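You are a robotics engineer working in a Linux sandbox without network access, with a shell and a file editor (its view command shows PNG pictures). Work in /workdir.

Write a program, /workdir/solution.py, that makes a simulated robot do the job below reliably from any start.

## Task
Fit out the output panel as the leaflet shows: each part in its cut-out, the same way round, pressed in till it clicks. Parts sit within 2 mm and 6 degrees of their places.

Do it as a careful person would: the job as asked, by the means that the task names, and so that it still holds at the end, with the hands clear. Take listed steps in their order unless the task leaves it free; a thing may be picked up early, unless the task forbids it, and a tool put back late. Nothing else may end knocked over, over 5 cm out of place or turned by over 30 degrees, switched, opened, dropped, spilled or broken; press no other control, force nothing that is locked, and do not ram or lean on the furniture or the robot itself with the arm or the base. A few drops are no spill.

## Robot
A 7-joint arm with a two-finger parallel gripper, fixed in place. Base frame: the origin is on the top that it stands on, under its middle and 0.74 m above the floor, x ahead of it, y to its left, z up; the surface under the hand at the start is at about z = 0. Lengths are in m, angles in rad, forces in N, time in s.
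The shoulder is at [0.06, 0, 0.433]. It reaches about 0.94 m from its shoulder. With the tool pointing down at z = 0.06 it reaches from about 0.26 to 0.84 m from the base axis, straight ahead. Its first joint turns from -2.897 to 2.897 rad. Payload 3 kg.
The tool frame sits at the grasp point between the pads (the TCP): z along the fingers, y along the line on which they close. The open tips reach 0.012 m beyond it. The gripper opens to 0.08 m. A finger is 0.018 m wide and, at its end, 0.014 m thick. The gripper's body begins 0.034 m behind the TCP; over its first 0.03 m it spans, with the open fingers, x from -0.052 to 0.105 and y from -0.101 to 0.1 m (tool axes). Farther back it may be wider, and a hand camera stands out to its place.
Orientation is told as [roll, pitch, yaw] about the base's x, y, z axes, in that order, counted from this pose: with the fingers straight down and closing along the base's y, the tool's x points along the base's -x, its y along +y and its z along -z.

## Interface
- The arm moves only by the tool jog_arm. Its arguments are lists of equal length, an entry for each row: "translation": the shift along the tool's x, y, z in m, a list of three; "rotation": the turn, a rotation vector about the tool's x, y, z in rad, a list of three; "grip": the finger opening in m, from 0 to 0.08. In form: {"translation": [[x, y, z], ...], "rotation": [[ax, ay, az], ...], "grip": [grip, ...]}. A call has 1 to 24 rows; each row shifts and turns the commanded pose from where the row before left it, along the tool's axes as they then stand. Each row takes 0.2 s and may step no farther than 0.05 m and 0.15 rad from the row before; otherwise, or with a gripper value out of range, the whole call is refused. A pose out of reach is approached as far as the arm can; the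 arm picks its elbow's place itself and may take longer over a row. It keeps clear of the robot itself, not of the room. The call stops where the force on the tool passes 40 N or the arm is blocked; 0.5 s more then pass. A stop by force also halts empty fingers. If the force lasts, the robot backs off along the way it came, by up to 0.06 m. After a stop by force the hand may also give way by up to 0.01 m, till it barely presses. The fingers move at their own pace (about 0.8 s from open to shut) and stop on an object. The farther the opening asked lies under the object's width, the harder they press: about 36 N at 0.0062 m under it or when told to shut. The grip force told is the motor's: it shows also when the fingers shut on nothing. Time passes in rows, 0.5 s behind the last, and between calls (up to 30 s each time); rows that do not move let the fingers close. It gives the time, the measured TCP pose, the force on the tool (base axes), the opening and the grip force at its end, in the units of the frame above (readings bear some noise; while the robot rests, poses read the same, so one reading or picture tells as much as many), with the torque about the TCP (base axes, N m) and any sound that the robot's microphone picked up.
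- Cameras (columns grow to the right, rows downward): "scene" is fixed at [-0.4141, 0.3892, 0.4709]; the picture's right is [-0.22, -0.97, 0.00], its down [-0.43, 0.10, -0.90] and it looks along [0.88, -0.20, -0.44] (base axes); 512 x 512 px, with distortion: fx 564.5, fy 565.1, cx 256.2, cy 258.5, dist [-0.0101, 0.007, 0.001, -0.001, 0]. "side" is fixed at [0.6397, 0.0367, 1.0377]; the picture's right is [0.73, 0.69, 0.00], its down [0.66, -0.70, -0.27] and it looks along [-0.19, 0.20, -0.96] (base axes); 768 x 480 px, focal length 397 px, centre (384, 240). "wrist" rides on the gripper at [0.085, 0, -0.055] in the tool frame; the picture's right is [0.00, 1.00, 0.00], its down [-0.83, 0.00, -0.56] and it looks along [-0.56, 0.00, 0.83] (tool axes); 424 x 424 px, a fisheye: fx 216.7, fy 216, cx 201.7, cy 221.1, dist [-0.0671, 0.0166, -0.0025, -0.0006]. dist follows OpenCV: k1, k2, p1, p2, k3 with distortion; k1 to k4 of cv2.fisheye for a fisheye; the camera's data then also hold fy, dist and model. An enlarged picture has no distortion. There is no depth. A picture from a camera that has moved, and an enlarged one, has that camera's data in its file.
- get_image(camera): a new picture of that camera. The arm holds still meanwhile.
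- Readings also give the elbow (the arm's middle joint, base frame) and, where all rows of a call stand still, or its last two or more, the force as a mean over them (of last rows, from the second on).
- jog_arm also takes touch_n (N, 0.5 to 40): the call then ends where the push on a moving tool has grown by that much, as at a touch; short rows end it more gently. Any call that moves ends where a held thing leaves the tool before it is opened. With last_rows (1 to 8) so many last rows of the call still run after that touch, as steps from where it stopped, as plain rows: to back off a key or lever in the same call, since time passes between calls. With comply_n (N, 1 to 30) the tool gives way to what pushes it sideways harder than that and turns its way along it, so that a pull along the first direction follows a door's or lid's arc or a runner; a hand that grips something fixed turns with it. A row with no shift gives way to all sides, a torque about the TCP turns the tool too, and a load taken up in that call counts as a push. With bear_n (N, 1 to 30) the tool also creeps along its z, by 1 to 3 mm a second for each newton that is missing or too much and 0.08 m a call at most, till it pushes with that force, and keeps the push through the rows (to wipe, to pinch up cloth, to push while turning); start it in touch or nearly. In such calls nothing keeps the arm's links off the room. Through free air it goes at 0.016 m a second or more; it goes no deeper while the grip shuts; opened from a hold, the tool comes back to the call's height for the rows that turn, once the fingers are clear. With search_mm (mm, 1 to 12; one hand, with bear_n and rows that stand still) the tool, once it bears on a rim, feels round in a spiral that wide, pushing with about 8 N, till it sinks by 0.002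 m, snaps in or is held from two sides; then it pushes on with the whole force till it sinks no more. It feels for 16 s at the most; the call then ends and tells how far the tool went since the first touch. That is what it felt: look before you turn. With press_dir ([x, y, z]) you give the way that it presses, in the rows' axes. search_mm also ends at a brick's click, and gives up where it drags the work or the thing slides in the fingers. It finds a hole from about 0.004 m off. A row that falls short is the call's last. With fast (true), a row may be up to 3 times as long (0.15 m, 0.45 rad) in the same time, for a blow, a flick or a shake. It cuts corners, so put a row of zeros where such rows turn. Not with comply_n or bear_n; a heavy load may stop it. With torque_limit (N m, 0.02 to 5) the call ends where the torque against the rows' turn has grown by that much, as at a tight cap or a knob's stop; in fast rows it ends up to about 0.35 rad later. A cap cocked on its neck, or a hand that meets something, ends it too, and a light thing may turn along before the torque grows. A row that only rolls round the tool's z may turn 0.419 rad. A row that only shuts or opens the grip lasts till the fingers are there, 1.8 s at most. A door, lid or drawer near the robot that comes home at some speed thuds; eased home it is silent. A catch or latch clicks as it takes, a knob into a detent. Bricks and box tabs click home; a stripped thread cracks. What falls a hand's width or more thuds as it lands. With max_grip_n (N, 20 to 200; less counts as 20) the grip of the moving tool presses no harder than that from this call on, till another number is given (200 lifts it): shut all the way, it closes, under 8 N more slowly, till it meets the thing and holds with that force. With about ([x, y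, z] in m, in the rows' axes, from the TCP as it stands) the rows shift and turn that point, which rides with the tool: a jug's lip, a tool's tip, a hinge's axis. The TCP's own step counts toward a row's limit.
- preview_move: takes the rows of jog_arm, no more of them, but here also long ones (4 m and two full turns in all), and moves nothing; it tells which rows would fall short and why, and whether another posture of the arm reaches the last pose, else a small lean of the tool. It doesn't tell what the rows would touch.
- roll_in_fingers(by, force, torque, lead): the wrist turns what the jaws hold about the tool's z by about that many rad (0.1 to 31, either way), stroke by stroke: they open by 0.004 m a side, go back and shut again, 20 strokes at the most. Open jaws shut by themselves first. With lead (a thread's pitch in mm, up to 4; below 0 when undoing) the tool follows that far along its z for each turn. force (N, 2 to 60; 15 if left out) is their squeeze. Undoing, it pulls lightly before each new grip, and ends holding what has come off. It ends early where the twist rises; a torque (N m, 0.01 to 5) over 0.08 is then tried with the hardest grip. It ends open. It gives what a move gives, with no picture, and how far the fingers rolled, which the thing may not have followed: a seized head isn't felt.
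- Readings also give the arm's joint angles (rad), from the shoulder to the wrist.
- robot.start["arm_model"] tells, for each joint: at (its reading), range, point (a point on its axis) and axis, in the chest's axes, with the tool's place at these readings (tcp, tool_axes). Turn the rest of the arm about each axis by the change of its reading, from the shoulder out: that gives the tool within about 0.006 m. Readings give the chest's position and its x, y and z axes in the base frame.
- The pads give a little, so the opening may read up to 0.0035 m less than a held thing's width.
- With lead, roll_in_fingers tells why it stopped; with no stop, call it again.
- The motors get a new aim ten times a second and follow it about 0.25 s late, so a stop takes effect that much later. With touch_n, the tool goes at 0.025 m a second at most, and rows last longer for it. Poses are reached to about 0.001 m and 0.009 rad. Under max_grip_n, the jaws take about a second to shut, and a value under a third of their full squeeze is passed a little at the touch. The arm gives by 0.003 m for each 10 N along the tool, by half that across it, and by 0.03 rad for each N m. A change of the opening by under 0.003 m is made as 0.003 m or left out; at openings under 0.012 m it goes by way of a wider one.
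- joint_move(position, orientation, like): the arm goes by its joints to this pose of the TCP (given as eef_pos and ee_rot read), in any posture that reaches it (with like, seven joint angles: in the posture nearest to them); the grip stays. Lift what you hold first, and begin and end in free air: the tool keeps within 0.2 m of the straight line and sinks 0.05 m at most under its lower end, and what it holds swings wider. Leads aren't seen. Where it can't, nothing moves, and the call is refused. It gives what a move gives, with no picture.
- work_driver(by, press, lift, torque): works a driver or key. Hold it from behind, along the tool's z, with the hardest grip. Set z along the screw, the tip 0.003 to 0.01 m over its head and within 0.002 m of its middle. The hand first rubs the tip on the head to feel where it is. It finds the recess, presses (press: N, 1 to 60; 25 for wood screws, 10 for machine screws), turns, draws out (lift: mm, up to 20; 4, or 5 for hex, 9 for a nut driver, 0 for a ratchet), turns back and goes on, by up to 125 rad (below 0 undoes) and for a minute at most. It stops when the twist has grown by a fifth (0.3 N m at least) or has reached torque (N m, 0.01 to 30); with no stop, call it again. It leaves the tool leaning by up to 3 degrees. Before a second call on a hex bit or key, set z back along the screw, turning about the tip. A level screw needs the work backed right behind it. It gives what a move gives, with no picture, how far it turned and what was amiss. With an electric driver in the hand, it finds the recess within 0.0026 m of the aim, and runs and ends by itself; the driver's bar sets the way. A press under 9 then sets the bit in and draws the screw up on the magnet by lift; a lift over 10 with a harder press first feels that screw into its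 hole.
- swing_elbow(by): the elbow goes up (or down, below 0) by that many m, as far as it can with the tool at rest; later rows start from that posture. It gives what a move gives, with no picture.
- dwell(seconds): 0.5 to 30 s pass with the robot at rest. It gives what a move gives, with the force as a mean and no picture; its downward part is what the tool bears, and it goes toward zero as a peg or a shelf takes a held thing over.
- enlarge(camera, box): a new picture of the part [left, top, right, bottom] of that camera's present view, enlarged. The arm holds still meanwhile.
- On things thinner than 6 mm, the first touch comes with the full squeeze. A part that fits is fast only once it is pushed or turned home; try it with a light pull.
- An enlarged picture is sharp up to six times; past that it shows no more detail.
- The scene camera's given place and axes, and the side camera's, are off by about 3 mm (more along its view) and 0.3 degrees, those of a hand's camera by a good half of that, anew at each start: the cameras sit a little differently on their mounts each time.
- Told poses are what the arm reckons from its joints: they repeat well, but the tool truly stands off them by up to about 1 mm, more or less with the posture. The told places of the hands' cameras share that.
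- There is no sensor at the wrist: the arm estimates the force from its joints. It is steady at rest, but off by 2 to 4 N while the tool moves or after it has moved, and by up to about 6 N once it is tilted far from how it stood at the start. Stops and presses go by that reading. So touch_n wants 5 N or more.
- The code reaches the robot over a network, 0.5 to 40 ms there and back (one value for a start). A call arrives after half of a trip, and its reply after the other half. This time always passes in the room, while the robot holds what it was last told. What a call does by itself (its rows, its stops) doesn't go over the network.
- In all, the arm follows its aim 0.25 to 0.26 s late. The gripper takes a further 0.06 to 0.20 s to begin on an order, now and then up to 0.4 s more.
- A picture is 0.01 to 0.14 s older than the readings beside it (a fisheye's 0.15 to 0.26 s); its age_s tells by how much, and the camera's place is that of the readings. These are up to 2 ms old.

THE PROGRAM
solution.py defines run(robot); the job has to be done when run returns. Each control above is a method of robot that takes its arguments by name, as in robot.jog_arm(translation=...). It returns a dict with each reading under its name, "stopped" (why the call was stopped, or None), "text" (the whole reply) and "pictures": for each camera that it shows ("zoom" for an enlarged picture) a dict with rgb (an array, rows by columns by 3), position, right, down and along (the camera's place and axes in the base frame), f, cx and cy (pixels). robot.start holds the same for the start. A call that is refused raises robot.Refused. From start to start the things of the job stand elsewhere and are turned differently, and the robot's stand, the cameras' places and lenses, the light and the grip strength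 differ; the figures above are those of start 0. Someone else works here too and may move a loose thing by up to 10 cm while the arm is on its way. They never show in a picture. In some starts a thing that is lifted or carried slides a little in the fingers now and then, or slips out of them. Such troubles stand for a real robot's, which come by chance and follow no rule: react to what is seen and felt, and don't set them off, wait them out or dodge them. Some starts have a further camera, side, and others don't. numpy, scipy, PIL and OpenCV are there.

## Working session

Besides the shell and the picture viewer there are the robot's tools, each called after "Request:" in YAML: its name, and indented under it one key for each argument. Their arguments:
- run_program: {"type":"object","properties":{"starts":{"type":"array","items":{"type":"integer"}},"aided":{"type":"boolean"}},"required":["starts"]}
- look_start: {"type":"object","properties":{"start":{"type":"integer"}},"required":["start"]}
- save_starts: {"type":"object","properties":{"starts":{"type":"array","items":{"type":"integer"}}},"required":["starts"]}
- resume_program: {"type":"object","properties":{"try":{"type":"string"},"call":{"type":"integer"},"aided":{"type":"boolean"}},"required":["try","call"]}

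Start 0 reads:
time_s: 0.0
eef_pos: [0.2939, 0.3859, 0.2865]
ee_rot: [0.0, 0.0, -0.002]
wrist_force: [0.0, 0.0, 0.0]
wrist_torque: [0.0, 0.0, 0.0]
opening: 0.08
grasp_force: 0.0
joint angles: [0.99, -0.045, 0.037, 2.548, 0.003, 0.641, 1.025]
elbow: [0.0953, 0.0582, 0.7519]
chest position: [-0.0, -0.0001, 0.4331]
chest axes: [[1.0, -0.0004, 0.0], [0.0004, 1.0, 0.0], [0.0, 0.0, 1.0]]
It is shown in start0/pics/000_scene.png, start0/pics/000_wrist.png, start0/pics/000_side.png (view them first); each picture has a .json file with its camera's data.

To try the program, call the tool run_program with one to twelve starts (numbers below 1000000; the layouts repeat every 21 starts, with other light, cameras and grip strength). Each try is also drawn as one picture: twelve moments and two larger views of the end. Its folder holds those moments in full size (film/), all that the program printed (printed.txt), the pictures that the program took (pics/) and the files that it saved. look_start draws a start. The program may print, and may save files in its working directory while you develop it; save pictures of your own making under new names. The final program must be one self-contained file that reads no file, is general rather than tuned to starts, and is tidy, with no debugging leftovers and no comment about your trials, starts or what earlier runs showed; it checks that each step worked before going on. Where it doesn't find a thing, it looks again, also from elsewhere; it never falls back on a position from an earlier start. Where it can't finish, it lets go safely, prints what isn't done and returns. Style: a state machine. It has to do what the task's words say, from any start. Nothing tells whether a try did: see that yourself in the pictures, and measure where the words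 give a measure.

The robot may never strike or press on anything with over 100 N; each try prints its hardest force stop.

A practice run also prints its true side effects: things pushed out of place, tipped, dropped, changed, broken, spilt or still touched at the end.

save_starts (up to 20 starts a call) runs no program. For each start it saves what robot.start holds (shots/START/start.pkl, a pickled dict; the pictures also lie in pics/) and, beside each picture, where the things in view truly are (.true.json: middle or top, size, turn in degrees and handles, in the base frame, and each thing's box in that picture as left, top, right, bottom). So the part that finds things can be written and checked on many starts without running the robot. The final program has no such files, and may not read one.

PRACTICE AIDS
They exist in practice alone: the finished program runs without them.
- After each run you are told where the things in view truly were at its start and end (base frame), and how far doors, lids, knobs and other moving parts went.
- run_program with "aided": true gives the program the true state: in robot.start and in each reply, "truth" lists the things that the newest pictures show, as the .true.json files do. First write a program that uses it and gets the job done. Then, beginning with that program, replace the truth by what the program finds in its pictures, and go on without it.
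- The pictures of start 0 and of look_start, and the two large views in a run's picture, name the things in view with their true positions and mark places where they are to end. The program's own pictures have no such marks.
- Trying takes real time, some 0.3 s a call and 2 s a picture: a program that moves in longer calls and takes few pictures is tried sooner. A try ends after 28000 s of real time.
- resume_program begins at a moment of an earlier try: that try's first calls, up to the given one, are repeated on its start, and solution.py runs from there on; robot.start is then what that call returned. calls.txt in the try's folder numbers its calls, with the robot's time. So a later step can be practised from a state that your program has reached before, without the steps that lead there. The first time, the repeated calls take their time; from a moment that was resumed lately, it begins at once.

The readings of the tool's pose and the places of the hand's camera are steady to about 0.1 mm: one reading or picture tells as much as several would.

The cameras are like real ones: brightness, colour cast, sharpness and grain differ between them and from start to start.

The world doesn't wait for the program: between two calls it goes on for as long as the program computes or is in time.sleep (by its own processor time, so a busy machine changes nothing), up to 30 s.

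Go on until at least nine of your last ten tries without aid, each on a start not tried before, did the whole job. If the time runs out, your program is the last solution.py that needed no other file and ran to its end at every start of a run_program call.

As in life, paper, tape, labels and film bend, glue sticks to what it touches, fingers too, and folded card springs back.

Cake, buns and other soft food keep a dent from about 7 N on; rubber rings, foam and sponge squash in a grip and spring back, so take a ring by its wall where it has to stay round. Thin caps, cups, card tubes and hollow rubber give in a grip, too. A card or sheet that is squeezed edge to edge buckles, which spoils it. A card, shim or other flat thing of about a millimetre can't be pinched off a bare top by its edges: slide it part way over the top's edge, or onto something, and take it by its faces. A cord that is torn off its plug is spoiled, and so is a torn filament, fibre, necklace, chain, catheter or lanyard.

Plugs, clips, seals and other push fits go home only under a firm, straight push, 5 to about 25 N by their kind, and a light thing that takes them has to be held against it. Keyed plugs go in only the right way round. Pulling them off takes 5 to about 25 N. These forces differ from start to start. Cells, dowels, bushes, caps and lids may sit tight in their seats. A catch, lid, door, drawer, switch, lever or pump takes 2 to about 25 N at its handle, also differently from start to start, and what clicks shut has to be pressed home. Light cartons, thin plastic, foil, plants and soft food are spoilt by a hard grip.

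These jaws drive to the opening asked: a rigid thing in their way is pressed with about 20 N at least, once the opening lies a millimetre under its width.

```bash
cd /workdir; ls -laR . | head -50; for f in start0/pics/*.json; do echo $f; cat $f; echo; done; nproc; free -g; python3 -c "import cv2, numpy, scipy; print(cv2.__version__, numpy.__version__, scipy.__version__)"
```

```text
.:
total 16
drwxr-xr-x  4 agent agent 4096 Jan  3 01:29 .
drwxr-xr-x 22 root  root  4096 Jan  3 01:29 ..
drwxr-xr-x  2 agent agent 4096 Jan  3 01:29 pics
drwxr-xr-x  3 agent agent 4096 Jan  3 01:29 start0

./pics:
total 8
drwxr-xr-x 2 agent agent 4096 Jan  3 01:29 .
drwxr-xr-x 4 agent agent 4096 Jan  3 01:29 ..

./start0:
total 12
drwxr-xr-x 3 agent agent 4096 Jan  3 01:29 .
drwxr-xr-x 4 agent agent 4096 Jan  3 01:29 ..
drwxr-xr-x 2 agent agent 4096 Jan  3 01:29 pics

./start0/pics:
total 1076
drwxr-xr-x 2 agent agent   4096 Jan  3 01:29 .
drwxr-xr-x 3 agent agent   4096 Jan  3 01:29 ..
-rw-r--r-- 1 agent agent    276 Jan  1  1970 000_scene.json
-rw-r--r-- 1 agent agent 369555 Jan  1  1970 000_scene.png
-rw-r--r-- 1 agent agent    197 Jan  1  1970 000_side.json
-rw-r--r-- 1 agent agent 450458 Jan  1  1970 000_side.png
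-rw-r--r-- 1 agent agent    272 Jan  1  1970 000_wrist.json
-rw-r--r-- 1 agent agent 256097 Jan  1  1970 000_wrist.png
start0/pics/000_scene.json
{"position": [-0.4141, 0.3892, 0.4709], "right": [-0.2228, -0.9749, 0.0], "down": [-0.4254, 0.0972, -0.8998], "along": [0.8772, -0.2004, -0.4364], "f": 564.5, "cx": 256.2, "cy": 258.5, "fy": 565.1, "dist": [-0.0101, 0.007, 0.001, -0.001, 0], "model": "radial", "age_s": 0.125}
start0/pics/000_side.json
{"position": [0.6397, 0.0367, 1.0377], "right": [0.7265, 0.6872, 0.0], "down": [0.6613, -0.6992, -0.2716], "along": [-0.1866, 0.1973, -0.9624], "f": 397.3, "cx": 384.0, "cy": 240.0, "age_s": 0.138}
start0/pics/000_wrist.json
{"position": [0.2091, 0.3853, 0.3415], "right": [-0.0011, 1.0, 0.0005], "down": [0.8263, 0.0006, 0.5631], "along": [0.5631, 0.001, -0.8263], "f": 216.7, "cx": 201.7, "cy": 221.1, "fy": 216.0, "dist": [-0.0671, 0.0166, -0.0025, -0.0006], "model": "fisheye", "age_s": 0.203}
2
               total        used        free      shared  buff/cache   available
Mem:               3           0           3           0           0           3
Swap:              0           0           0
4.12.0 2.3.5 1.16.1
```

View /workdir/start0/pics/000_scene.png

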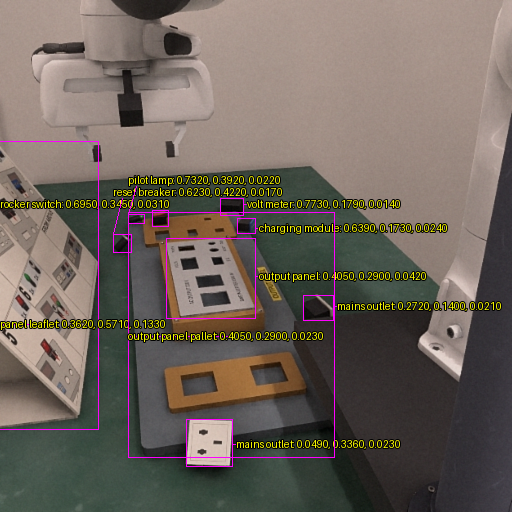

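View /workdir/start0/pics/000_wrist.png

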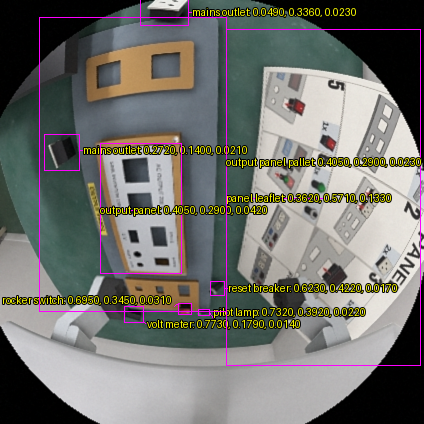

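View /workdir/start0/pics/000_side.png

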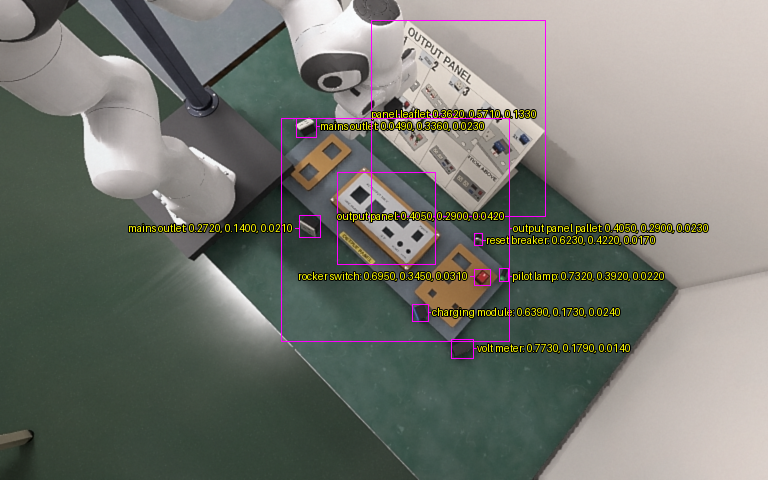

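Request:
save_starts:
  starts: [0,1,2,3,4,5,6,7,8,9,10,11,12,13,14,15,16,17,18,19]

```text
shots/0: start.pkl, pics/000_scene.true.json, pics/000_wrist.true.json, pics/000_side.true.json
shots/1: start.pkl, pics/000_scene.true.json, pics/000_wrist.true.json, pics/000_side.true.json
shots/2: start.pkl, pics/000_scene.true.json, pics/000_wrist.true.json, pics/000_side.true.json
shots/3: start.pkl, pics/000_scene.true.json, pics/000_wrist.true.json, pics/000_side.true.json
shots/4: start.pkl, pics/000_scene.true.json, pics/000_wrist.true.json, pics/000_side.true.json
shots/5: start.pkl, pics/000_scene.true.json, pics/000_wrist.true.json, pics/000_side.true.json
shots/6: start.pkl, pics/000_scene.true.json, pics/000_wrist.true.json, pics/000_side.true.json
shots/7: start.pkl, pics/000_scene.true.json, pics/000_wrist.true.json, pics/000_side.true.json
shots/8: start.pkl, pics/000_scene.true.json, pics/000_wrist.true.json, pics/000_side.true.json
shots/9: start.pkl, pics/000_scene.true.json, pics/000_wrist.true.json, pics/000_side.true.json
shots/10: start.pkl, pics/000_scene.true.json, pics/000_wrist.true.json, pics/000_side.true.json
shots/11: start.pkl, pics/000_scene.true.json, pics/000_wrist.true.json, pics/000_side.true.json
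shots/12: start.pkl, pics/000_scene.true.json, pics/000_wrist.true.json, pics/000_side.true.json
shots/13: start.pkl, pics/000_scene.true.json, pics/000_wrist.true.json, pics/000_side.true.json
shots/14: start.pkl, pics/000_scene.true.json, pics/000_wrist.true.json, pics/000_side.true.json
shots/15: start.pkl, pics/000_scene.true.json, pics/000_wrist.true.json, pics/000_side.true.json
shots/16: start.pkl, pics/000_scene.true.json, pics/000_wrist.true.json, pics/000_side.true.json
shots/17: start.pkl, pics/000_scene.true.json, pics/000_wrist.true.json, pics/000_side.true.json
shots/18: start.pkl, pics/000_scene.true.json, pics/000_wrist.true.json, pics/000_side.true.json
shots/19: start.pkl, pics/000_scene.true.json, pics/000_wrist.true.json, pics/000_side.true.json
```

```bash
cd /workdir; ls shots/0 shots/0/pics; cat shots/0/pics/000_side.true.json; echo; python3 -c "
import pickle
d=pickle.load(open('shots/0/start.pkl','rb'))
for k,v in d.items():
    if k=='pictures':
        for c,p in v.items():
            print(c,{a:(b if a!='rgb' else b.shape) for a,b in p.items()})
    else: print(k,repr(v))
"
```

```text
shots/0:
pics
start.pkl

shots/0/pics:
000_scene.json
000_scene.png
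000_scene.true.json
000_side.json
000_side.png
000_side.true.json
000_wrist.json
000_wrist.png
000_wrist.true.json
{"time_s": 0.0, "things": [{"name": "mains outlet", "centre": [0.049, 0.336, 0.023], "size": [0.046, 0.046, 0.028], "yaw": 165.0, "tilt": 40, "foot_top_z": [-0.003, 0.048], "box": [296, 118, 316, 137]}, {"name": "mains outlet", "centre": [0.272, 0.14, 0.021], "size": [0.046, 0.046, 0.028], "yaw": 101.0, "tilt": 82, "foot_top_z": [-0.003, 0.046], "box": [299, 215, 320, 237]}, {"name": "volt meter", "centre": [0.773, 0.179, 0.014], "size": [0.05, 0.031, 0.026], "yaw": 67.0, "tilt": 83, "foot_top_z": [-0.003, 0.031], "box": [451, 339, 473, 358]}, {"name": "charging module", "centre": [0.639, 0.173, 0.024], "size": [0.036, 0.022, 0.03], "yaw": -24.0, "tilt": 90, "foot_top_z": [0.011, 0.036], "box": [412, 304, 428, 321]}, {"name": "rocker switch", "centre": [0.695, 0.345, 0.031], "size": [0.026, 0.032, 0.033], "yaw": 0.0, "tilt": 0, "foot_top_z": [0.014, 0.047], "box": [474, 269, 490, 285]}, {"name": "reset breaker", "centre": [0.623, 0.422, 0.017], "size": [0.022, 0.021, 0.039], "yaw": 23.0, "tilt": 53, "foot_top_z": [-0.003, 0.037], "box": [474, 233, 482, 245]}, {"name": "pilot lamp", "centre": [0.732, 0.392, 0.022], "size": [0.017, 0.017, 0.034], "yaw": 16.0, "tilt": 85, "foot_top_z": [0.012, 0.031], "box": [499, 268, 508, 281]}, {"name": "panel leaflet", "centre": [0.362, 0.571, 0.133], "size": [0.42, 0.193, 0.265], "yaw": -2.0, "tilt": 0, "foot_top_z": [0.0, 0.265], "box": [371, 20, 545, 216]}, {"name": "output panel", "centre": [0.405, 0.29, 0.042], "size": [0.256, 0.108, 0.012], "yaw": 0.0, "tilt": 0, "foot_top_z": [0.036, 0.048], "box": [337, 172, 435, 264]}, {"name": "output panel pallet", "centre": [0.405, 0.29, 0.023], "size": [0.68, 0.24, 0.045], "yaw":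 0.0, "tilt": 0, "foot_top_z": [0.0, 0.045], "box": [281, 118, 509, 341]}]}
stopped None
text 'time_s: 0.0\neef_pos: [0.2939, 0.3859, 0.2865]\nee_rot: [0.0, 0.0, -0.002]\nwrist_force: [0.0, 0.0, 0.0]\nwrist_torque: [0.0, 0.0, 0.0]\nopening: 0.08\ngrasp_force: 0.0\njoint angles: [0.99, -0.045, 0.037, 2.548, 0.003, 0.641, 1.025]\nelbow: [0.0953, 0.0582, 0.7519]\nchest position: [-0.0, -0.0001, 0.4331]\nchest axes: [[1.0, -0.0004, 0.0], [0.0004, 1.0, 0.0], [0.0, 0.0, 1.0]]'
time_s 0.0
eef_pos [0.2939, 0.3859, 0.2865]
ee_rot [0.0, 0.0, -0.002]
wrist_force [0.0, 0.0, 0.0]
wrist_torque [0.0, 0.0, 0.0]
opening 0.08
grasp_force 0.0
joint angles [0.99, -0.045, 0.037, 2.548, 0.003, 0.641, 1.025]
elbow [0.0953, 0.0582, 0.7519]
chest position [-0.0, -0.0001, 0.4331]
chest axes [[1.0, -0.0004, 0.0], [0.0004, 1.0, 0.0], [0.0, 0.0, 1.0]]
scene {'position': array([-0.4141,  0.3892,  0.4709]), 'right': array([-0.2228, -0.9749,  0.    ]), 'down': array([-0.4254,  0.0972, -0.8998]), 'along': array([ 0.8772, -0.2004, -0.4364]), 'f': 564.5, 'cx': 256.2, 'cy': 258.5, 'fy': 565.1, 'dist': array([-0.0101,  0.007 ,  0.001 , -0.001 ,  0.    ]), 'model': 'radial', 'age_s': 0.125, 'rgb': (512, 512, 3)}
wrist {'position': array([0.2091, 0.3853, 0.3415]), 'right': array([-1.1e-03,  1.0e+00,  5.0e-04]), 'down': array([8.263e-01, 6.000e-04, 5.631e-01]), 'along': array([ 0.5631,  0.001 , -0.8263]), 'f': 216.7, 'cx': 201.7, 'cy': 221.1, 'fy': 216.0, 'dist': array([-0.0671,  0.0166, -0.0025, -0.0006]), 'model': 'fisheye', 'age_s': 0.203, 'rgb': (424, 424, 3)}
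side {'position': array([0.6397, 0.0367, 1.0377]), 'right': array([0.7265, 0.6872, 0.    ]), 'down': array([ 0.6613, -0.6992, -0.2716]), 'along': array([-0.1866,  0.1973, -0.9624]), 'f': 397.3, 'cx': 384.0, 'cy': 240.0, 'age_s': 0.138, 'rgb': (480, 768, 3)}
arm_model {'at': [0.9896, -0.0459, 0.03735, 2.54766, 0.00297, 0.64001, 1.02503], 'range': [[-2.86234, 2.86234], [-1.72788, 1.72788], [-2.86234, 2.86234], [0.10472, 3.03687], [-2.86234, 2.86234], [-0.57596, 3.12414], [-3.64774, 2.07694]], 'point': [[0.06, 0.0, 0.0], [0.06, 0.0, 0.0], [0.052, -0.0121, 0.3157], [0.0947, 0.0584, 0.3195], [0.248, 0.311, 0.0607], [0.248, 0.311, 0.0607], [0.2937, 0.3861, -0.0464]], 'axis': [[0.0, 0.0, 1.0], [-0.8358, 0.5491, 0.0], [-0.0252, -0.0383, 0.9989], [-0.8556, 0.5176, -0.0017], [0.3101, 0.5101, -0.8023], [-0.8544, 0.5196, 0.0001], [-0.0002, -0.0002, -1.0]], 'slides': [False, False, False, False, False, False, False], 'tcp': [0.2936, 0.3861, -0.1464], 'tool_axes': [[-1.0, 0.0005, 0.0002], [0.0005, 1.0, -0.0002], [-0.0002, -0.0002, -1.0]]}
```

```bash
cd /workdir; python3 -c "
import json,pickle
for s in range(20):
    d=pickle.load(open(f'shots/{s}/start.pkl','rb'))
    print('==',s,d['eef_pos'],d['ee_rot'],list(d['pictures']), d['pictures']['scene']['position'], d['pictures'].get('side',{}).get('position'))
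    seen={}
    for c in ['scene','wrist','side']:
        try:
            t=json.load(open(f'shots/{s}/pics/000_{c}.true.json'))
        except: continue
        for th in t['things']:
            seen[(th['name'],tuple(th['centre']))]=th
    for k,th in sorted(seen.items()):
        print('   ',th['name'].ljust(20),th['centre'],th['size'],'yaw',th['yaw'],'tilt',th['tilt'],th['foot_top_z'], {a:b for a,b in th.items() if a not in ('name','centre','size','yaw','tilt','foot_top_z','box')})
"
```

```text
== 0 [0.2939, 0.3859, 0.2865] [0.0, 0.0, -0.002] ['scene', 'wrist', 'side'] [-0.4141  0.3892  0.4709] [0.6397 0.0367 1.0377]
    charging module      [0.639, 0.173, 0.024] [0.036, 0.022, 0.03] yaw -24.0 tilt 90 [0.011, 0.036] {}
    mains outlet         [0.049, 0.336, 0.023] [0.046, 0.046, 0.028] yaw 165.0 tilt 40 [-0.003, 0.048] {}
    mains outlet         [0.272, 0.14, 0.021] [0.046, 0.046, 0.028] yaw 101.0 tilt 82 [-0.003, 0.046] {}
    output panel         [0.405, 0.29, 0.042] [0.256, 0.108, 0.012] yaw 0.0 tilt 0 [0.036, 0.048] {}
    output panel pallet  [0.405, 0.29, 0.023] [0.68, 0.24, 0.045] yaw 0.0 tilt 0 [0.0, 0.045] {}
    panel leaflet        [0.362, 0.571, 0.133] [0.42, 0.193, 0.265] yaw -2.0 tilt 0 [0.0, 0.265] {}
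    pilot lamp           [0.732, 0.392, 0.022] [0.017, 0.017, 0.034] yaw 16.0 tilt 85 [0.012, 0.031] {}
    reset breaker        [0.623, 0.422, 0.017] [0.022, 0.021, 0.039] yaw 23.0 tilt 53 [-0.003, 0.037] {}
    rocker switch        [0.695, 0.345, 0.031] [0.026, 0.032, 0.033] yaw 0.0 tilt 0 [0.014, 0.047] {}
    volt meter           [0.773, 0.179, 0.014] [0.05, 0.031, 0.026] yaw 67.0 tilt 83 [-0.003, 0.031] {}
== 1 [0.3584, 0.3269, 0.3277] [0.0, 0.0, 0.0] ['scene', 'wrist', 'side'] [-0.2934  0.4364  0.4608] [ 0.6593 -0.1293  1.0596]
    charging module      [0.637, 0.031, 0.01] [0.036, 0.022, 0.03] yaw 172.0 tilt 84 [-0.003, 0.022] {}
    mains outlet         [0.167, 0.274, 0.028] [0.046, 0.046, 0.028] yaw 178.0 tilt 0 [0.014, 0.042] {}
    mains outlet         [0.25, 0.319, 0.025] [0.046, 0.046, 0.028] yaw 55.0 tilt 31 [-0.003, 0.053] {}
    output panel         [0.505, 0.19, 0.042] [0.256, 0.108, 0.012] yaw 0.0 tilt 0 [0.036, 0.048] {}
    output panel pallet  [0.505, 0.19, 0.023] [0.68, 0.24, 0.045] yaw 0.0 tilt 0 [0.0, 0.045] {}
    panel leaflet        [0.515, 0.459, 0.133] [0.42, 0.193, 0.265] yaw 0.0 tilt 0 [0.0, 0.265] {}
    pilot lamp           [0.788, 0.348, 0.008] [0.017, 0.017, 0.034] yaw 82.0 tilt 85 [-0.004, 0.019] {}
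    reset breaker        [0.834, 0.058, 0.017] [0.022, 0.021, 0.039] yaw -158.0 tilt 53 [-0.003, 0.037] {}
    rocker switch        [0.711, 0.334, 0.017] [0.026, 0.032, 0.033] yaw 97.0 tilt 0 [0.0, 0.033] {}
    volt meter           [0.752, 0.072, 0.027] [0.05, 0.031, 0.026] yaw 106.0 tilt 0 [0.014, 0.04] {}
== 2 [0.2275, -0.4113, 0.3501] [-0.002, 0.0, 0.002] ['scene', 'wrist', 'side'] [-0.1517  0.3787  0.4792] [ 0.3571 -0.5475  1.036 ]
    charging module      [0.597, -0.53, 0.015] [0.036, 0.022, 0.03] yaw -20.0 tilt 180 [0.0, 0.03] {}
    mains outlet         [0.247, -0.042, 0.028] [0.046, 0.046, 0.028] yaw -45.0 tilt 0 [0.014, 0.042] {}
    mains outlet         [0.271, 0.097, 0.028] [0.046, 0.046, 0.028] yaw 138.0 tilt 0 [0.014, 0.042] {}
    output panel         [0.456, -0.187, 0.042] [0.256, 0.108, 0.012] yaw -45.0 tilt 0 [0.036, 0.048] {}
    pilot lamp           [0.682, -0.473, 0.008] [0.017, 0.017, 0.034] yaw -85.0 tilt 85 [-0.006, 0.021] {}
    reset breaker        [0.499, -0.348, 0.024] [0.022, 0.021, 0.039] yaw 131.0 tilt 84 [0.011, 0.036] {}
    rocker switch        [0.766, -0.393, 0.014] [0.026, 0.032, 0.033] yaw -63.0 tilt 171 [-0.005, 0.033] {}
    volt meter           [0.654, -0.308, 0.027] [0.05, 0.031, 0.026] yaw -45.0 tilt 0 [0.014, 0.04] {}
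== 3 [0.3166, 0.2518, 0.3617] [0.0, 0.0, 0.0] ['scene', 'wrist', 'side'] [-0.3886  0.244   0.4051] [ 0.5656 -0.044   1.06  ]
    charging module      [0.818, 0.205, 0.015] [0.036, 0.022, 0.03] yaw 89.0 tilt 180 [0.0, 0.03] {}
    mains outlet         [0.121, 0.277, 0.028] [0.046, 0.046, 0.028] yaw 179.0 tilt 0 [0.014, 0.042] {}
    mains outlet         [0.2, 0.373, 0.023] [0.046, 0.046, 0.028] yaw -56.0 tilt 25 [-0.003, 0.049] {}
    output panel         [0.455, 0.24, 0.042] [0.256, 0.108, 0.012] yaw 0.0 tilt 0 [0.036, 0.048] {}
    output panel pallet  [0.455, 0.24, 0.023] [0.68, 0.24, 0.045] yaw 0.0 tilt 0 [0.0, 0.045] {}
    panel leaflet        [0.538, 0.495, 0.133] [0.42, 0.193, 0.265] yaw 4.0 tilt 0 [0.0, 0.265] {}
    pilot lamp           [0.804, 0.142, 0.015] [0.017, 0.017, 0.034] yaw -78.0 tilt 49 [-0.003, 0.034] {}
    reset breaker        [0.681, 0.052, 0.01] [0.022, 0.021, 0.039] yaw -62.0 tilt 84 [-0.005, 0.025] {}
    rocker switch        [0.628, 0.128, 0.026] [0.026, 0.032, 0.033] yaw 66.0 tilt 85 [0.012, 0.041] {}
    volt meter           [0.74, 0.109, 0.023] [0.05, 0.031, 0.026] yaw 98.0 tilt 33 [-0.002, 0.048] {}
== 4 [0.3838, -0.2661, 0.2795] [0.0, 0.0, 0.0] ['scene', 'wrist', 'side'] [0.1724 0.5986 0.4597] [ 0.1451 -0.536   1.3397]
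    charging module      [0.736, -0.162, 0.024] [0.036, 0.022, 0.03] yaw -82.0 tilt 84 [0.011, 0.036] {}
    mains outlet         [0.283, 0.064, 0.028] [0.046, 0.046, 0.028] yaw -45.0 tilt 0 [0.014, 0.042] {}
    mains outlet         [0.296, -0.054, 0.028] [0.046, 0.046, 0.028] yaw -67.0 tilt 0 [0.014, 0.042] {}
    output panel         [0.491, -0.081, 0.042] [0.256, 0.108, 0.012] yaw -45.0 tilt 0 [0.036, 0.048] {}
    output panel pallet  [0.491, -0.081, 0.023] [0.68, 0.24, 0.045] yaw -45.0 tilt 0 [0.0, 0.045] {}
    pilot lamp           [0.585, -0.364, 0.008] [0.017, 0.017, 0.034] yaw -126.0 tilt 85 [-0.006, 0.021] {}
    reset breaker        [0.582, -0.224, 0.024] [0.022, 0.021, 0.039] yaw -134.0 tilt 84 [0.011, 0.036] {}
    rocker switch        [0.735, -0.247, 0.031] [0.026, 0.032, 0.033] yaw -45.0 tilt 0 [0.014, 0.047] {}
    volt meter           [0.815, -0.278, 0.014] [0.05, 0.031, 0.026] yaw -115.0 tilt 83 [-0.003, 0.031] {}
== 5 [-0.0901, 0.3237, 0.2829] [0.0, 0.0, 0.0] ['scene', 'wrist', 'side'] [ 0.2361 -0.3693  0.553 ] [0.4129 0.2549 1.0327]
    charging module      [0.298, 0.736, 0.024] [0.036, 0.022, 0.03] yaw 142.0 tilt 84 [0.011, 0.036] {}
    mains outlet         [0.077, 0.308, 0.028] [0.046, 0.046, 0.028] yaw 156.0 tilt 0 [0.014, 0.042] {}
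    mains outlet         [0.196, 0.249, 0.021] [0.046, 0.046, 0.028] yaw -40.0 tilt 82 [-0.003, 0.046] {}
    output panel         [0.187, 0.456, 0.042] [0.256, 0.108, 0.012] yaw 45.0 tilt 0 [0.036, 0.048] {}
    output panel pallet  [0.187, 0.456, 0.023] [0.68, 0.24, 0.045] yaw 45.0 tilt 0 [0.0, 0.045] {}
    panel leaflet        [0.007, 0.651, 0.133] [0.42, 0.193, 0.265] yaw 49.0 tilt 0 [0.0, 0.265] {}
    pilot lamp           [0.383, 0.503, 0.022] [0.017, 0.017, 0.034] yaw 17.0 tilt 85 [0.012, 0.031] {}
    reset breaker        [0.419, 0.692, 0.024] [0.022, 0.021, 0.039] yaw -147.0 tilt 84 [0.011, 0.036] {}
    rocker switch        [0.353, 0.7, 0.031] [0.026, 0.032, 0.033] yaw 45.0 tilt 0 [0.014, 0.047] {}
    volt meter           [0.324, 0.561, 0.027] [0.05, 0.031, 0.026] yaw -41.0 tilt 0 [0.014, 0.04] {}
== 6 [0.4346, 0.2462, 0.3455] [0.0, -0.002, 0.0] ['scene', 'wrist', 'side'] [-0.2811  0.4297  0.5193] [ 0.6794 -0.1363  1.0497]
    charging module      [0.82, 0.192, 0.017] [0.036, 0.022, 0.03] yaw -81.0 tilt 84 [-0.003, 0.036] {}
    mains outlet         [0.139, 0.294, 0.028] [0.046, 0.046, 0.028] yaw -43.0 tilt 0 [0.014, 0.042] {}
    mains outlet         [0.277, 0.151, 0.028] [0.046, 0.046, 0.028] yaw -59.0 tilt 0 [0.014, 0.042] {}
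    output panel         [0.455, 0.19, 0.042] [0.256, 0.108, 0.012] yaw 0.0 tilt 0 [0.036, 0.048] {}
    output panel pallet  [0.455, 0.19, 0.023] [0.68, 0.24, 0.045] yaw 0.0 tilt 0 [0.0, 0.045] {}
    panel leaflet        [0.483, 0.473, 0.133] [0.42, 0.193, 0.265] yaw -1.0 tilt 0 [0.0, 0.265] {}
    pilot lamp           [0.79, 0.294, 0.022] [0.017, 0.017, 0.034] yaw 177.0 tilt 85 [0.012, 0.031] {}
    reset breaker        [0.858, 0.102, 0.01] [0.022, 0.021, 0.039] yaw 20.0 tilt 84 [-0.007, 0.027] {}
    rocker switch        [0.692, 0.304, 0.026] [0.026, 0.032, 0.033] yaw 0.0 tilt 85 [0.012, 0.041] {}
    volt meter           [0.572, 0.078, 0.027] [0.05, 0.031, 0.026] yaw 129.0 tilt 0 [0.014, 0.04] {}
== 7 [0.4794, 0.0306, 0.277] [0.0, 0.002, 0.002] ['scene', 'wrist', 'side'] [-0.2851  0.357   0.3596] [ 0.4712 -0.2709  1.3105]
    charging module      [0.807, 0.231, 0.015] [0.036, 0.022, 0.03] yaw -91.0 tilt 48 [-0.003, 0.033] {}
    mains outlet         [0.27, 0.158, 0.024] [0.046, 0.046, 0.028] yaw -153.0 tilt 26 [-0.003, 0.05] {}
    mains outlet         [0.286, 0.234, 0.028] [0.046, 0.046, 0.028] yaw 80.0 tilt 0 [0.014, 0.042] {}
    output panel         [0.455, 0.29, 0.042] [0.256, 0.108, 0.012] yaw 0.0 tilt 0 [0.036, 0.048] {}
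    output panel pallet  [0.455, 0.29, 0.023] [0.68, 0.24, 0.045] yaw 0.0 tilt 0 [0.0, 0.045] {}
    pilot lamp           [0.808, 0.163, 0.008] [0.017, 0.017, 0.034] yaw -88.0 tilt 85 [-0.004, 0.019] {}
    reset breaker        [0.567, 0.206, 0.024] [0.022, 0.021, 0.039] yaw 80.0 tilt 84 [0.011, 0.036] {}
    rocker switch        [0.785, 0.404, 0.026] [0.026, 0.032, 0.033] yaw -55.0 tilt 85 [0.012, 0.041] {}
    volt meter           [0.655, 0.18, 0.027] [0.05, 0.031, 0.026] yaw 159.0 tilt 0 [0.014, 0.04] {}
== 8 [0.416, -0.2498, 0.3324] [0.0, 0.0, 0.0] ['scene', 'wrist', 'side'] [-0.1291 -0.3803  0.4119] [ 0.7739 -0.1401  1.0208]
    charging module      [0.676, 0.098, 0.024] [0.036, 0.022, 0.03] yaw 85.0 tilt 84 [0.011, 0.036] {}
    mains outlet         [0.326, 0.121, 0.028] [0.046, 0.046, 0.028] yaw -158.0 tilt 0 [0.014, 0.042] {}
    mains outlet         [0.348, -0.006, 0.021] [0.046, 0.046, 0.028] yaw 169.0 tilt 82 [-0.003, 0.046] {}
    pilot lamp           [0.793, -0.03, 0.008] [0.017, 0.017, 0.034] yaw 52.0 tilt 85 [-0.005, 0.02] {}
    reset breaker        [0.665, -0.046, 0.01] [0.022, 0.021, 0.039] yaw 102.0 tilt 84 [-0.006, 0.026] {}
    rocker switch        [0.863, 0.158, 0.017] [0.026, 0.032, 0.033] yaw 31.0 tilt 132 [-0.004, 0.039] {}
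    volt meter           [0.75, 0.272, 0.022] [0.05, 0.031, 0.026] yaw -46.0 tilt 27 [-0.003, 0.047] {}
== 9 [0.4531, -0.1731, 0.3234] [0.0, 0.0, 0.0] ['scene', 'wrist', 'side'] [-0.3336  0.2567  0.4188] [-0.1083 -0.3028  0.7046]
    charging module      [0.768, 0.073, 0.024] [0.036, 0.022, 0.03] yaw 137.0 tilt 84 [0.011, 0.036] {}
    mains outlet         [0.225, 0.304, 0.028] [0.046, 0.046, 0.028] yaw -25.0 tilt 0 [0.014, 0.042] {}
    mains outlet         [0.294, 0.073, 0.028] [0.046, 0.046, 0.028] yaw 37.0 tilt 0 [0.014, 0.042] {}
    pilot lamp           [0.647, 0.05, 0.008] [0.017, 0.017, 0.034] yaw -134.0 tilt 85 [-0.006, 0.021] {}
    reset breaker        [0.739, 0.243, 0.025] [0.022, 0.021, 0.039] yaw 81.0 tilt 81 [0.011, 0.039] {}
    rocker switch        [0.608, 0.105, 0.026] [0.026, 0.032, 0.033] yaw 11.0 tilt 85 [0.012, 0.041] {}
    volt meter           [0.778, 0.307, 0.027] [0.05, 0.031, 0.026] yaw 54.0 tilt 0 [0.014, 0.04] {}
== 10 [0.3739, 0.3335, 0.2909] [0.0, 0.0, 0.0] ['scene', 'wrist', 'side'] [-0.3047  0.4431  0.3908] [ 0.9249 -0.1089  0.8445]
    charging module      [0.665, 0.174, 0.024] [0.036, 0.022, 0.03] yaw 147.0 tilt 84 [0.011, 0.036] {}
    mains outlet         [0.189, 0.403, 0.028] [0.046, 0.046, 0.028] yaw -152.0 tilt 0 [0.014, 0.042] {}
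    mains outlet         [0.234, 0.179, 0.028] [0.046, 0.046, 0.028] yaw -100.0 tilt 0 [0.014, 0.042] {}
    output panel         [0.455, 0.29, 0.042] [0.256, 0.108, 0.012] yaw 0.0 tilt 0 [0.036, 0.048] {}
    output panel pallet  [0.455, 0.29, 0.023] [0.68, 0.24, 0.045] yaw 0.0 tilt 0 [0.0, 0.045] {}
    panel leaflet        [0.434, 0.562, 0.133] [0.42, 0.193, 0.265] yaw 2.0 tilt 0 [0.0, 0.265] {}
    pilot lamp           [0.63, 0.257, 0.022] [0.017, 0.017, 0.034] yaw 166.0 tilt 85 [0.012, 0.031] {}
    reset breaker        [0.807, 0.16, 0.01] [0.022, 0.021, 0.039] yaw -53.0 tilt 84 [-0.005, 0.025] {}
    rocker switch        [0.818, 0.266, 0.015] [0.026, 0.032, 0.033] yaw -1.0 tilt 85 [-0.002, 0.033] {}
    volt meter           [0.71, 0.422, 0.022] [0.05, 0.031, 0.026] yaw 89.0 tilt 32 [-0.002, 0.046] {}
== 11 [0.5148, 0.2191, 0.322] [-0.002, 0.0, 0.003] ['scene', 'wrist', 'side'] [0.4   0.5   0.565] [0.6191 0.4871 1.3503]
    charging module      [0.57, 0.227, 0.024] [0.036, 0.022, 0.03] yaw -11.0 tilt 84 [0.011, 0.036] {}
    mains outlet         [0.21, 0.174, 0.028] [0.046, 0.046, 0.028] yaw 80.0 tilt 0 [0.014, 0.042] {}
    mains outlet         [0.237, 0.282, 0.028] [0.046, 0.046, 0.028] yaw 92.0 tilt 0 [0.014, 0.042] {}
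    output panel         [0.405, 0.29, 0.042] [0.256, 0.108, 0.012] yaw 0.0 tilt 0 [0.036, 0.048] {}
    output panel pallet  [0.405, 0.29, 0.023] [0.68, 0.24, 0.045] yaw 0.0 tilt 0 [0.0, 0.045] {}
    panel leaflet        [0.355, 0.54, 0.133] [0.42, 0.193, 0.265] yaw 0.0 tilt 0 [0.0, 0.265] {}
    pilot lamp           [0.712, 0.172, 0.021] [0.017, 0.017, 0.034] yaw -170.0 tilt 80 [0.006, 0.036] {}
    reset breaker        [0.561, 0.279, 0.024] [0.022, 0.021, 0.039] yaw -164.0 tilt 84 [0.011, 0.036] {}
    rocker switch        [0.63, 0.143, 0.015] [0.026, 0.032, 0.033] yaw -93.0 tilt 85 [-0.002, 0.033] {}
    volt meter           [0.64, 0.405, 0.027] [0.05, 0.031, 0.026] yaw -39.0 tilt 0 [0.014, 0.04] {}
== 12 [0.4783, 0.082, 0.2979] [0.0, 0.0, -0.002] ['scene', 'wrist', 'side'] [0.4524 0.0289 1.067 ] [0.4727 0.564  1.3759]
    charging module      [0.705, 0.272, 0.019] [0.036, 0.022, 0.03] yaw 157.0 tilt 95 [0.0, 0.039] {}
    mains outlet         [0.019, 0.326, 0.028] [0.046, 0.046, 0.028] yaw 3.0 tilt 0 [0.014, 0.042] {}
    mains outlet         [0.171, 0.157, 0.024] [0.046, 0.046, 0.028] yaw -38.0 tilt 25 [-0.003, 0.05] {}
    output panel         [0.355, 0.29, 0.042] [0.256, 0.108, 0.012] yaw 0.0 tilt 0 [0.036, 0.048] {}
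    output panel pallet  [0.355, 0.29, 0.023] [0.68, 0.24, 0.045] yaw 0.0 tilt 0 [0.0, 0.045] {}
    pilot lamp           [0.63, 0.42, 0.015] [0.017, 0.017, 0.034] yaw -19.0 tilt 49 [-0.002, 0.033] {}
    reset breaker        [0.512, 0.263, 0.024] [0.022, 0.021, 0.039] yaw -178.0 tilt 84 [0.011, 0.036] {}
    rocker switch        [0.621, 0.147, 0.014] [0.026, 0.032, 0.033] yaw -111.0 tilt 171 [-0.005, 0.033] {}
    volt meter           [0.694, 0.362, 0.027] [0.05, 0.031, 0.026] yaw -96.0 tilt 0 [0.014, 0.04] {}
== 13 [0.2199, -0.4072, 0.3397] [0.0, 0.0, 0.0] ['scene', 'wrist', 'side'] [0.3608 0.4038 0.5171] [-0.1572 -0.9274  0.8959]
    charging module      [0.206, -0.757, 0.015] [0.036, 0.022, 0.03] yaw -180.0 tilt 48 [-0.003, 0.033] {}
    mains outlet         [0.123, -0.189, 0.028] [0.046, 0.046, 0.028] yaw -113.0 tilt 0 [0.014, 0.042] {}
    mains outlet         [0.302, -0.086, 0.028] [0.046, 0.046, 0.028] yaw 27.0 tilt 0 [0.014, 0.042] {}
    output panel         [0.24, -0.405, 0.042] [0.256, 0.108, 0.012] yaw -90.0 tilt 0 [0.036, 0.048] {}
    output panel pallet  [0.24, -0.405, 0.023] [0.68, 0.24, 0.045] yaw -90.0 tilt 0 [0.0, 0.045] {}
    panel leaflet        [0.494, -0.415, 0.133] [0.42, 0.193, 0.265] yaw -85.0 tilt 0 [0.0, 0.265] {}
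    pilot lamp           [0.112, -0.698, 0.015] [0.017, 0.017, 0.034] yaw -16.0 tilt 50 [-0.004, 0.035] {}
    reset breaker        [0.079, -0.675, 0.01] [0.022, 0.021, 0.039] yaw 178.0 tilt 84 [-0.007, 0.027] {}
    rocker switch        [0.346, -0.76, 0.02] [0.026, 0.032, 0.033] yaw -90.0 tilt 72 [-0.003, 0.043] {}
    volt meter           [0.143, -0.57, 0.027] [0.05, 0.031, 0.026] yaw -97.0 tilt 0 [0.014, 0.04] {}
== 14 [0.4714, -0.1155, 0.3026] [0.0, -0.002, -0.003] ['scene', 'wrist', 'side'] [-0.2379  0.4068  0.4515] [ 0.3689 -0.1731  1.0003]
    charging module      [0.747, 0.072, 0.023] [0.036, 0.022, 0.03] yaw -2.0 tilt 90 [0.012, 0.034] {}
    mains outlet         [0.233, 0.338, 0.021] [0.046, 0.046, 0.028] yaw 22.0 tilt 82 [-0.003, 0.046] {}
    mains outlet         [0.306, 0.071, 0.028] [0.046, 0.046, 0.028] yaw 77.0 tilt 0 [0.014, 0.042] {}
    output panel         [0.505, 0.19, 0.042] [0.256, 0.108, 0.012] yaw 0.0 tilt 0 [0.036, 0.048] {}
    output panel pallet  [0.505, 0.19, 0.023] [0.68, 0.24, 0.045] yaw 0.0 tilt 0 [0.0, 0.045] {}
    pilot lamp           [0.874, 0.195, 0.008] [0.017, 0.017, 0.034] yaw -177.0 tilt 85 [-0.006, 0.021] {}
    reset breaker        [0.805, 0.079, 0.024] [0.022, 0.021, 0.039] yaw -55.0 tilt 84 [0.007, 0.04] {}
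    rocker switch        [0.768, 0.329, 0.017] [0.026, 0.032, 0.033] yaw 88.0 tilt 0 [0.0, 0.033] {}
    volt meter           [0.73, 0.245, 0.027] [0.05, 0.031, 0.026] yaw 0.0 tilt 0 [0.014, 0.04] {}
== 15 [0.1708, 0.3757, 0.3797] [0.0, 0.002, -0.005] ['scene', 'wrist', 'side'] [-0.2759  0.5699  0.4095] [ 0.3159 -0.1449  1.3447]
    charging module      [0.768, 0.271, 0.015] [0.036, 0.022, 0.03] yaw 66.0 tilt 180 [0.0, 0.03] {}
    mains outlet         [0.155, 0.335, 0.028] [0.046, 0.046, 0.028] yaw 0.0 tilt 0 [0.014, 0.042] {}
    mains outlet         [0.191, 0.44, 0.021] [0.046, 0.046, 0.028] yaw -113.0 tilt 82 [-0.003, 0.046] {}
    output panel         [0.405, 0.29, 0.042] [0.256, 0.108, 0.012] yaw 0.0 tilt 0 [0.036, 0.048] {}
    output panel pallet  [0.405, 0.29, 0.023] [0.68, 0.24, 0.045] yaw 0.0 tilt 0 [0.0, 0.045] {}
    panel leaflet        [0.453, 0.563, 0.133] [0.42, 0.193, 0.265] yaw -2.0 tilt 0 [0.0, 0.265] {}
    pilot lamp           [0.576, 0.126, 0.008] [0.017, 0.017, 0.034] yaw -82.0 tilt 85 [-0.005, 0.02] {}
    reset breaker        [0.638, 0.395, 0.024] [0.022, 0.021, 0.039] yaw -97.0 tilt 84 [0.011, 0.036] {}
    rocker switch        [0.678, 0.178, 0.026] [0.026, 0.032, 0.033] yaw 179.0 tilt 85 [0.012, 0.041] {}
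    volt meter           [0.63, 0.345, 0.027] [0.05, 0.031, 0.026] yaw 0.0 tilt 0 [0.014, 0.04] {}
== 16 [0.4445, -0.1941, 0.32] [0.0, 0.0, 0.0] ['scene', 'wrist', 'side'] [ 0.05  -0.65   0.725] [0.5664 0.0514 1.393 ]
    charging module      [0.551, -0.417, 0.015] [0.036, 0.022, 0.03] yaw -58.0 tilt 180 [0.0, 0.03] {}
    mains outlet         [0.247, -0.006, 0.028] [0.046, 0.046, 0.028] yaw 60.0 tilt 0 [0.014, 0.042] {}
    mains outlet         [0.299, 0.199, 0.028] [0.046, 0.046, 0.028] yaw -106.0 tilt 0 [0.014, 0.042] {}
    output panel         [0.421, -0.081, 0.042] [0.256, 0.108, 0.012] yaw -45.0 tilt 0 [0.036, 0.048] {}
    output panel pallet  [0.421, -0.081, 0.023] [0.68, 0.24, 0.045] yaw -45.0 tilt 0 [0.0, 0.045] {}
    panel leaflet        [0.628, 0.072, 0.133] [0.42, 0.193, 0.265] yaw -49.0 tilt 0 [0.0, 0.265] {}
    pilot lamp           [0.484, -0.251, 0.022] [0.017, 0.017, 0.034] yaw -171.0 tilt 85 [0.012, 0.031] {}
    reset breaker        [0.681, -0.192, 0.024] [0.022, 0.021, 0.039] yaw -145.0 tilt 84 [0.011, 0.036] {}
    rocker switch        [0.687, -0.337, 0.017] [0.026, 0.032, 0.033] yaw -69.0 tilt 0 [0.0, 0.033] {}
    volt meter           [0.619, -0.202, 0.027] [0.05, 0.031, 0.026] yaw -45.0 tilt 0 [0.014, 0.04] {}
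== 17 [0.2907, 0.449, 0.319] [0.0, 0.0, -0.001] ['scene', 'wrist', 'side'] [-0.4677  0.3515  0.3564] [ 0.4856 -0.0033  1.0319]
    charging module      [0.59, 0.435, 0.015] [0.036, 0.022, 0.03] yaw -169.0 tilt 180 [0.0, 0.03] {}
    mains outlet         [0.055, 0.335, 0.028] [0.046, 0.046, 0.028] yaw 0.0 tilt 0 [0.014, 0.042] {}
    mains outlet         [0.073, 0.408, 0.028] [0.046, 0.046, 0.028] yaw -157.0 tilt 0 [0.014, 0.042] {}
    output panel         [0.305, 0.29, 0.042] [0.256, 0.108, 0.012] yaw 0.0 tilt 0 [0.036, 0.048] {}
    output panel pallet  [0.305, 0.29, 0.023] [0.68, 0.24, 0.045] yaw 0.0 tilt 0 [0.0, 0.045] {}
    panel leaflet        [0.262, 0.568, 0.133] [0.42, 0.193, 0.265] yaw -3.0 tilt 0 [0.0, 0.265] {}
    pilot lamp           [0.665, 0.276, 0.008] [0.017, 0.017, 0.034] yaw -133.0 tilt 85 [-0.005, 0.02] {}
    reset breaker        [0.569, 0.159, 0.016] [0.022, 0.021, 0.039] yaw -6.0 tilt 128 [-0.005, 0.036] {}
    rocker switch        [0.646, 0.158, 0.019] [0.026, 0.032, 0.033] yaw -62.0 tilt 39 [-0.002, 0.04] {}
    volt meter           [0.675, 0.337, 0.014] [0.05, 0.031, 0.026] yaw -116.0 tilt 83 [-0.003, 0.031] {}
== 18 [0.4013, -0.272, 0.3056] [0.0, 0.0, 0.0] ['scene', 'wrist', 'side'] [-0.3381  0.2934  0.4081] [ 0.4923 -0.1495  1.1134]
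    charging module      [0.869, 0.208, 0.015] [0.036, 0.022, 0.03] yaw 116.0 tilt 180 [0.0, 0.03] {}
    mains outlet         [0.17, 0.217, 0.028] [0.046, 0.046, 0.028] yaw -143.0 tilt 0 [0.014, 0.042] {}
    mains outlet         [0.332, 0.098, 0.028] [0.046, 0.046, 0.028] yaw 85.0 tilt 0 [0.014, 0.042] {}
    pilot lamp           [0.839, 0.106, 0.022] [0.017, 0.017, 0.034] yaw 141.0 tilt 85 [0.012, 0.031] {}
    reset breaker        [0.759, 0.244, 0.024] [0.022, 0.021, 0.039] yaw -105.0 tilt 84 [0.011, 0.036] {}
    rocker switch        [0.795, 0.195, 0.031] [0.026, 0.032, 0.033] yaw 0.0 tilt 0 [0.014, 0.047] {}
    volt meter           [0.856, 0.034, 0.024] [0.05, 0.031, 0.026] yaw -20.0 tilt 38 [-0.003, 0.05] {}
== 19 [0.482, -0.0541, 0.2789] [0.0, 0.0, 0.0] ['scene', 'wrist', 'side'] [-0.3593  0.272   0.3687] [ 0.4213 -0.0096  1.0305]
    charging module      [0.666, 0.174, 0.023] [0.036, 0.022, 0.03] yaw -173.0 tilt 81 [0.01, 0.037] {}
    mains outlet         [0.188, 0.171, 0.028] [0.046, 0.046, 0.028] yaw -59.0 tilt 0 [0.014, 0.042] {}
    mains outlet         [0.223, 0.257, 0.028] [0.046, 0.046, 0.028] yaw 150.0 tilt 0 [0.014, 0.042] {}
    output panel         [0.405, 0.29, 0.042] [0.256, 0.108, 0.012] yaw 0.0 tilt 0 [0.036, 0.048] {}
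    output panel pallet  [0.405, 0.29, 0.023] [0.68, 0.24, 0.045] yaw 0.0 tilt 0 [0.0, 0.045] {}
    pilot lamp           [0.565, 0.158, 0.008] [0.017, 0.017, 0.034] yaw 82.0 tilt 85 [-0.006, 0.021] {}
    reset breaker        [0.758, 0.35, 0.01] [0.022, 0.021, 0.039] yaw -29.0 tilt 84 [-0.005, 0.025] {}
    rocker switch        [0.731, 0.427, 0.017] [0.026, 0.032, 0.033] yaw 87.0 tilt 0 [0.0, 0.033] {}
    volt meter           [0.773, 0.258, 0.014] [0.05, 0.031, 0.026] yaw -74.0 tilt 83 [-0.003, 0.031] {}
```

```bash
cd /workdir; mkdir -p v; python3 -c "
import pickle,cv2,numpy as np
for c,n in (('scene',3),('wrist',4),('side',2)):
    ims=[]
    for s in range(20):
        d=pickle.load(open(f'shots/{s}/start.pkl','rb'))
        im=d['pictures'][c]['rgb'][:,:,::-1].copy()
        cv2.putText(im,str(s),(5,25),0,0.9,(0,255,255),2)
        ims.append(im)
    print(c,set(i.shape for i in ims))
    per={'scene':9,'wrist':12,'side':6}[c]
    for k in range(0,20,per):
        g=ims[k:k+per]
        while len(g)%n: g.append(np.zeros_like(g[0]))
        cv2.imwrite(f'v/{c}_{k}.png',np.vstack([np.hstack(g[i:i+n]) for i in range(0,len(g),n)]))
"; ls v
```

```text
scene {(512, 512, 3)}
wrist {(424, 424, 3)}
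side {(480, 768, 3)}
scene_0.png
scene_18.png
scene_9.png
side_0.png
side_12.png
side_18.png
side_6.png
wrist_0.png
wrist_12.png
```

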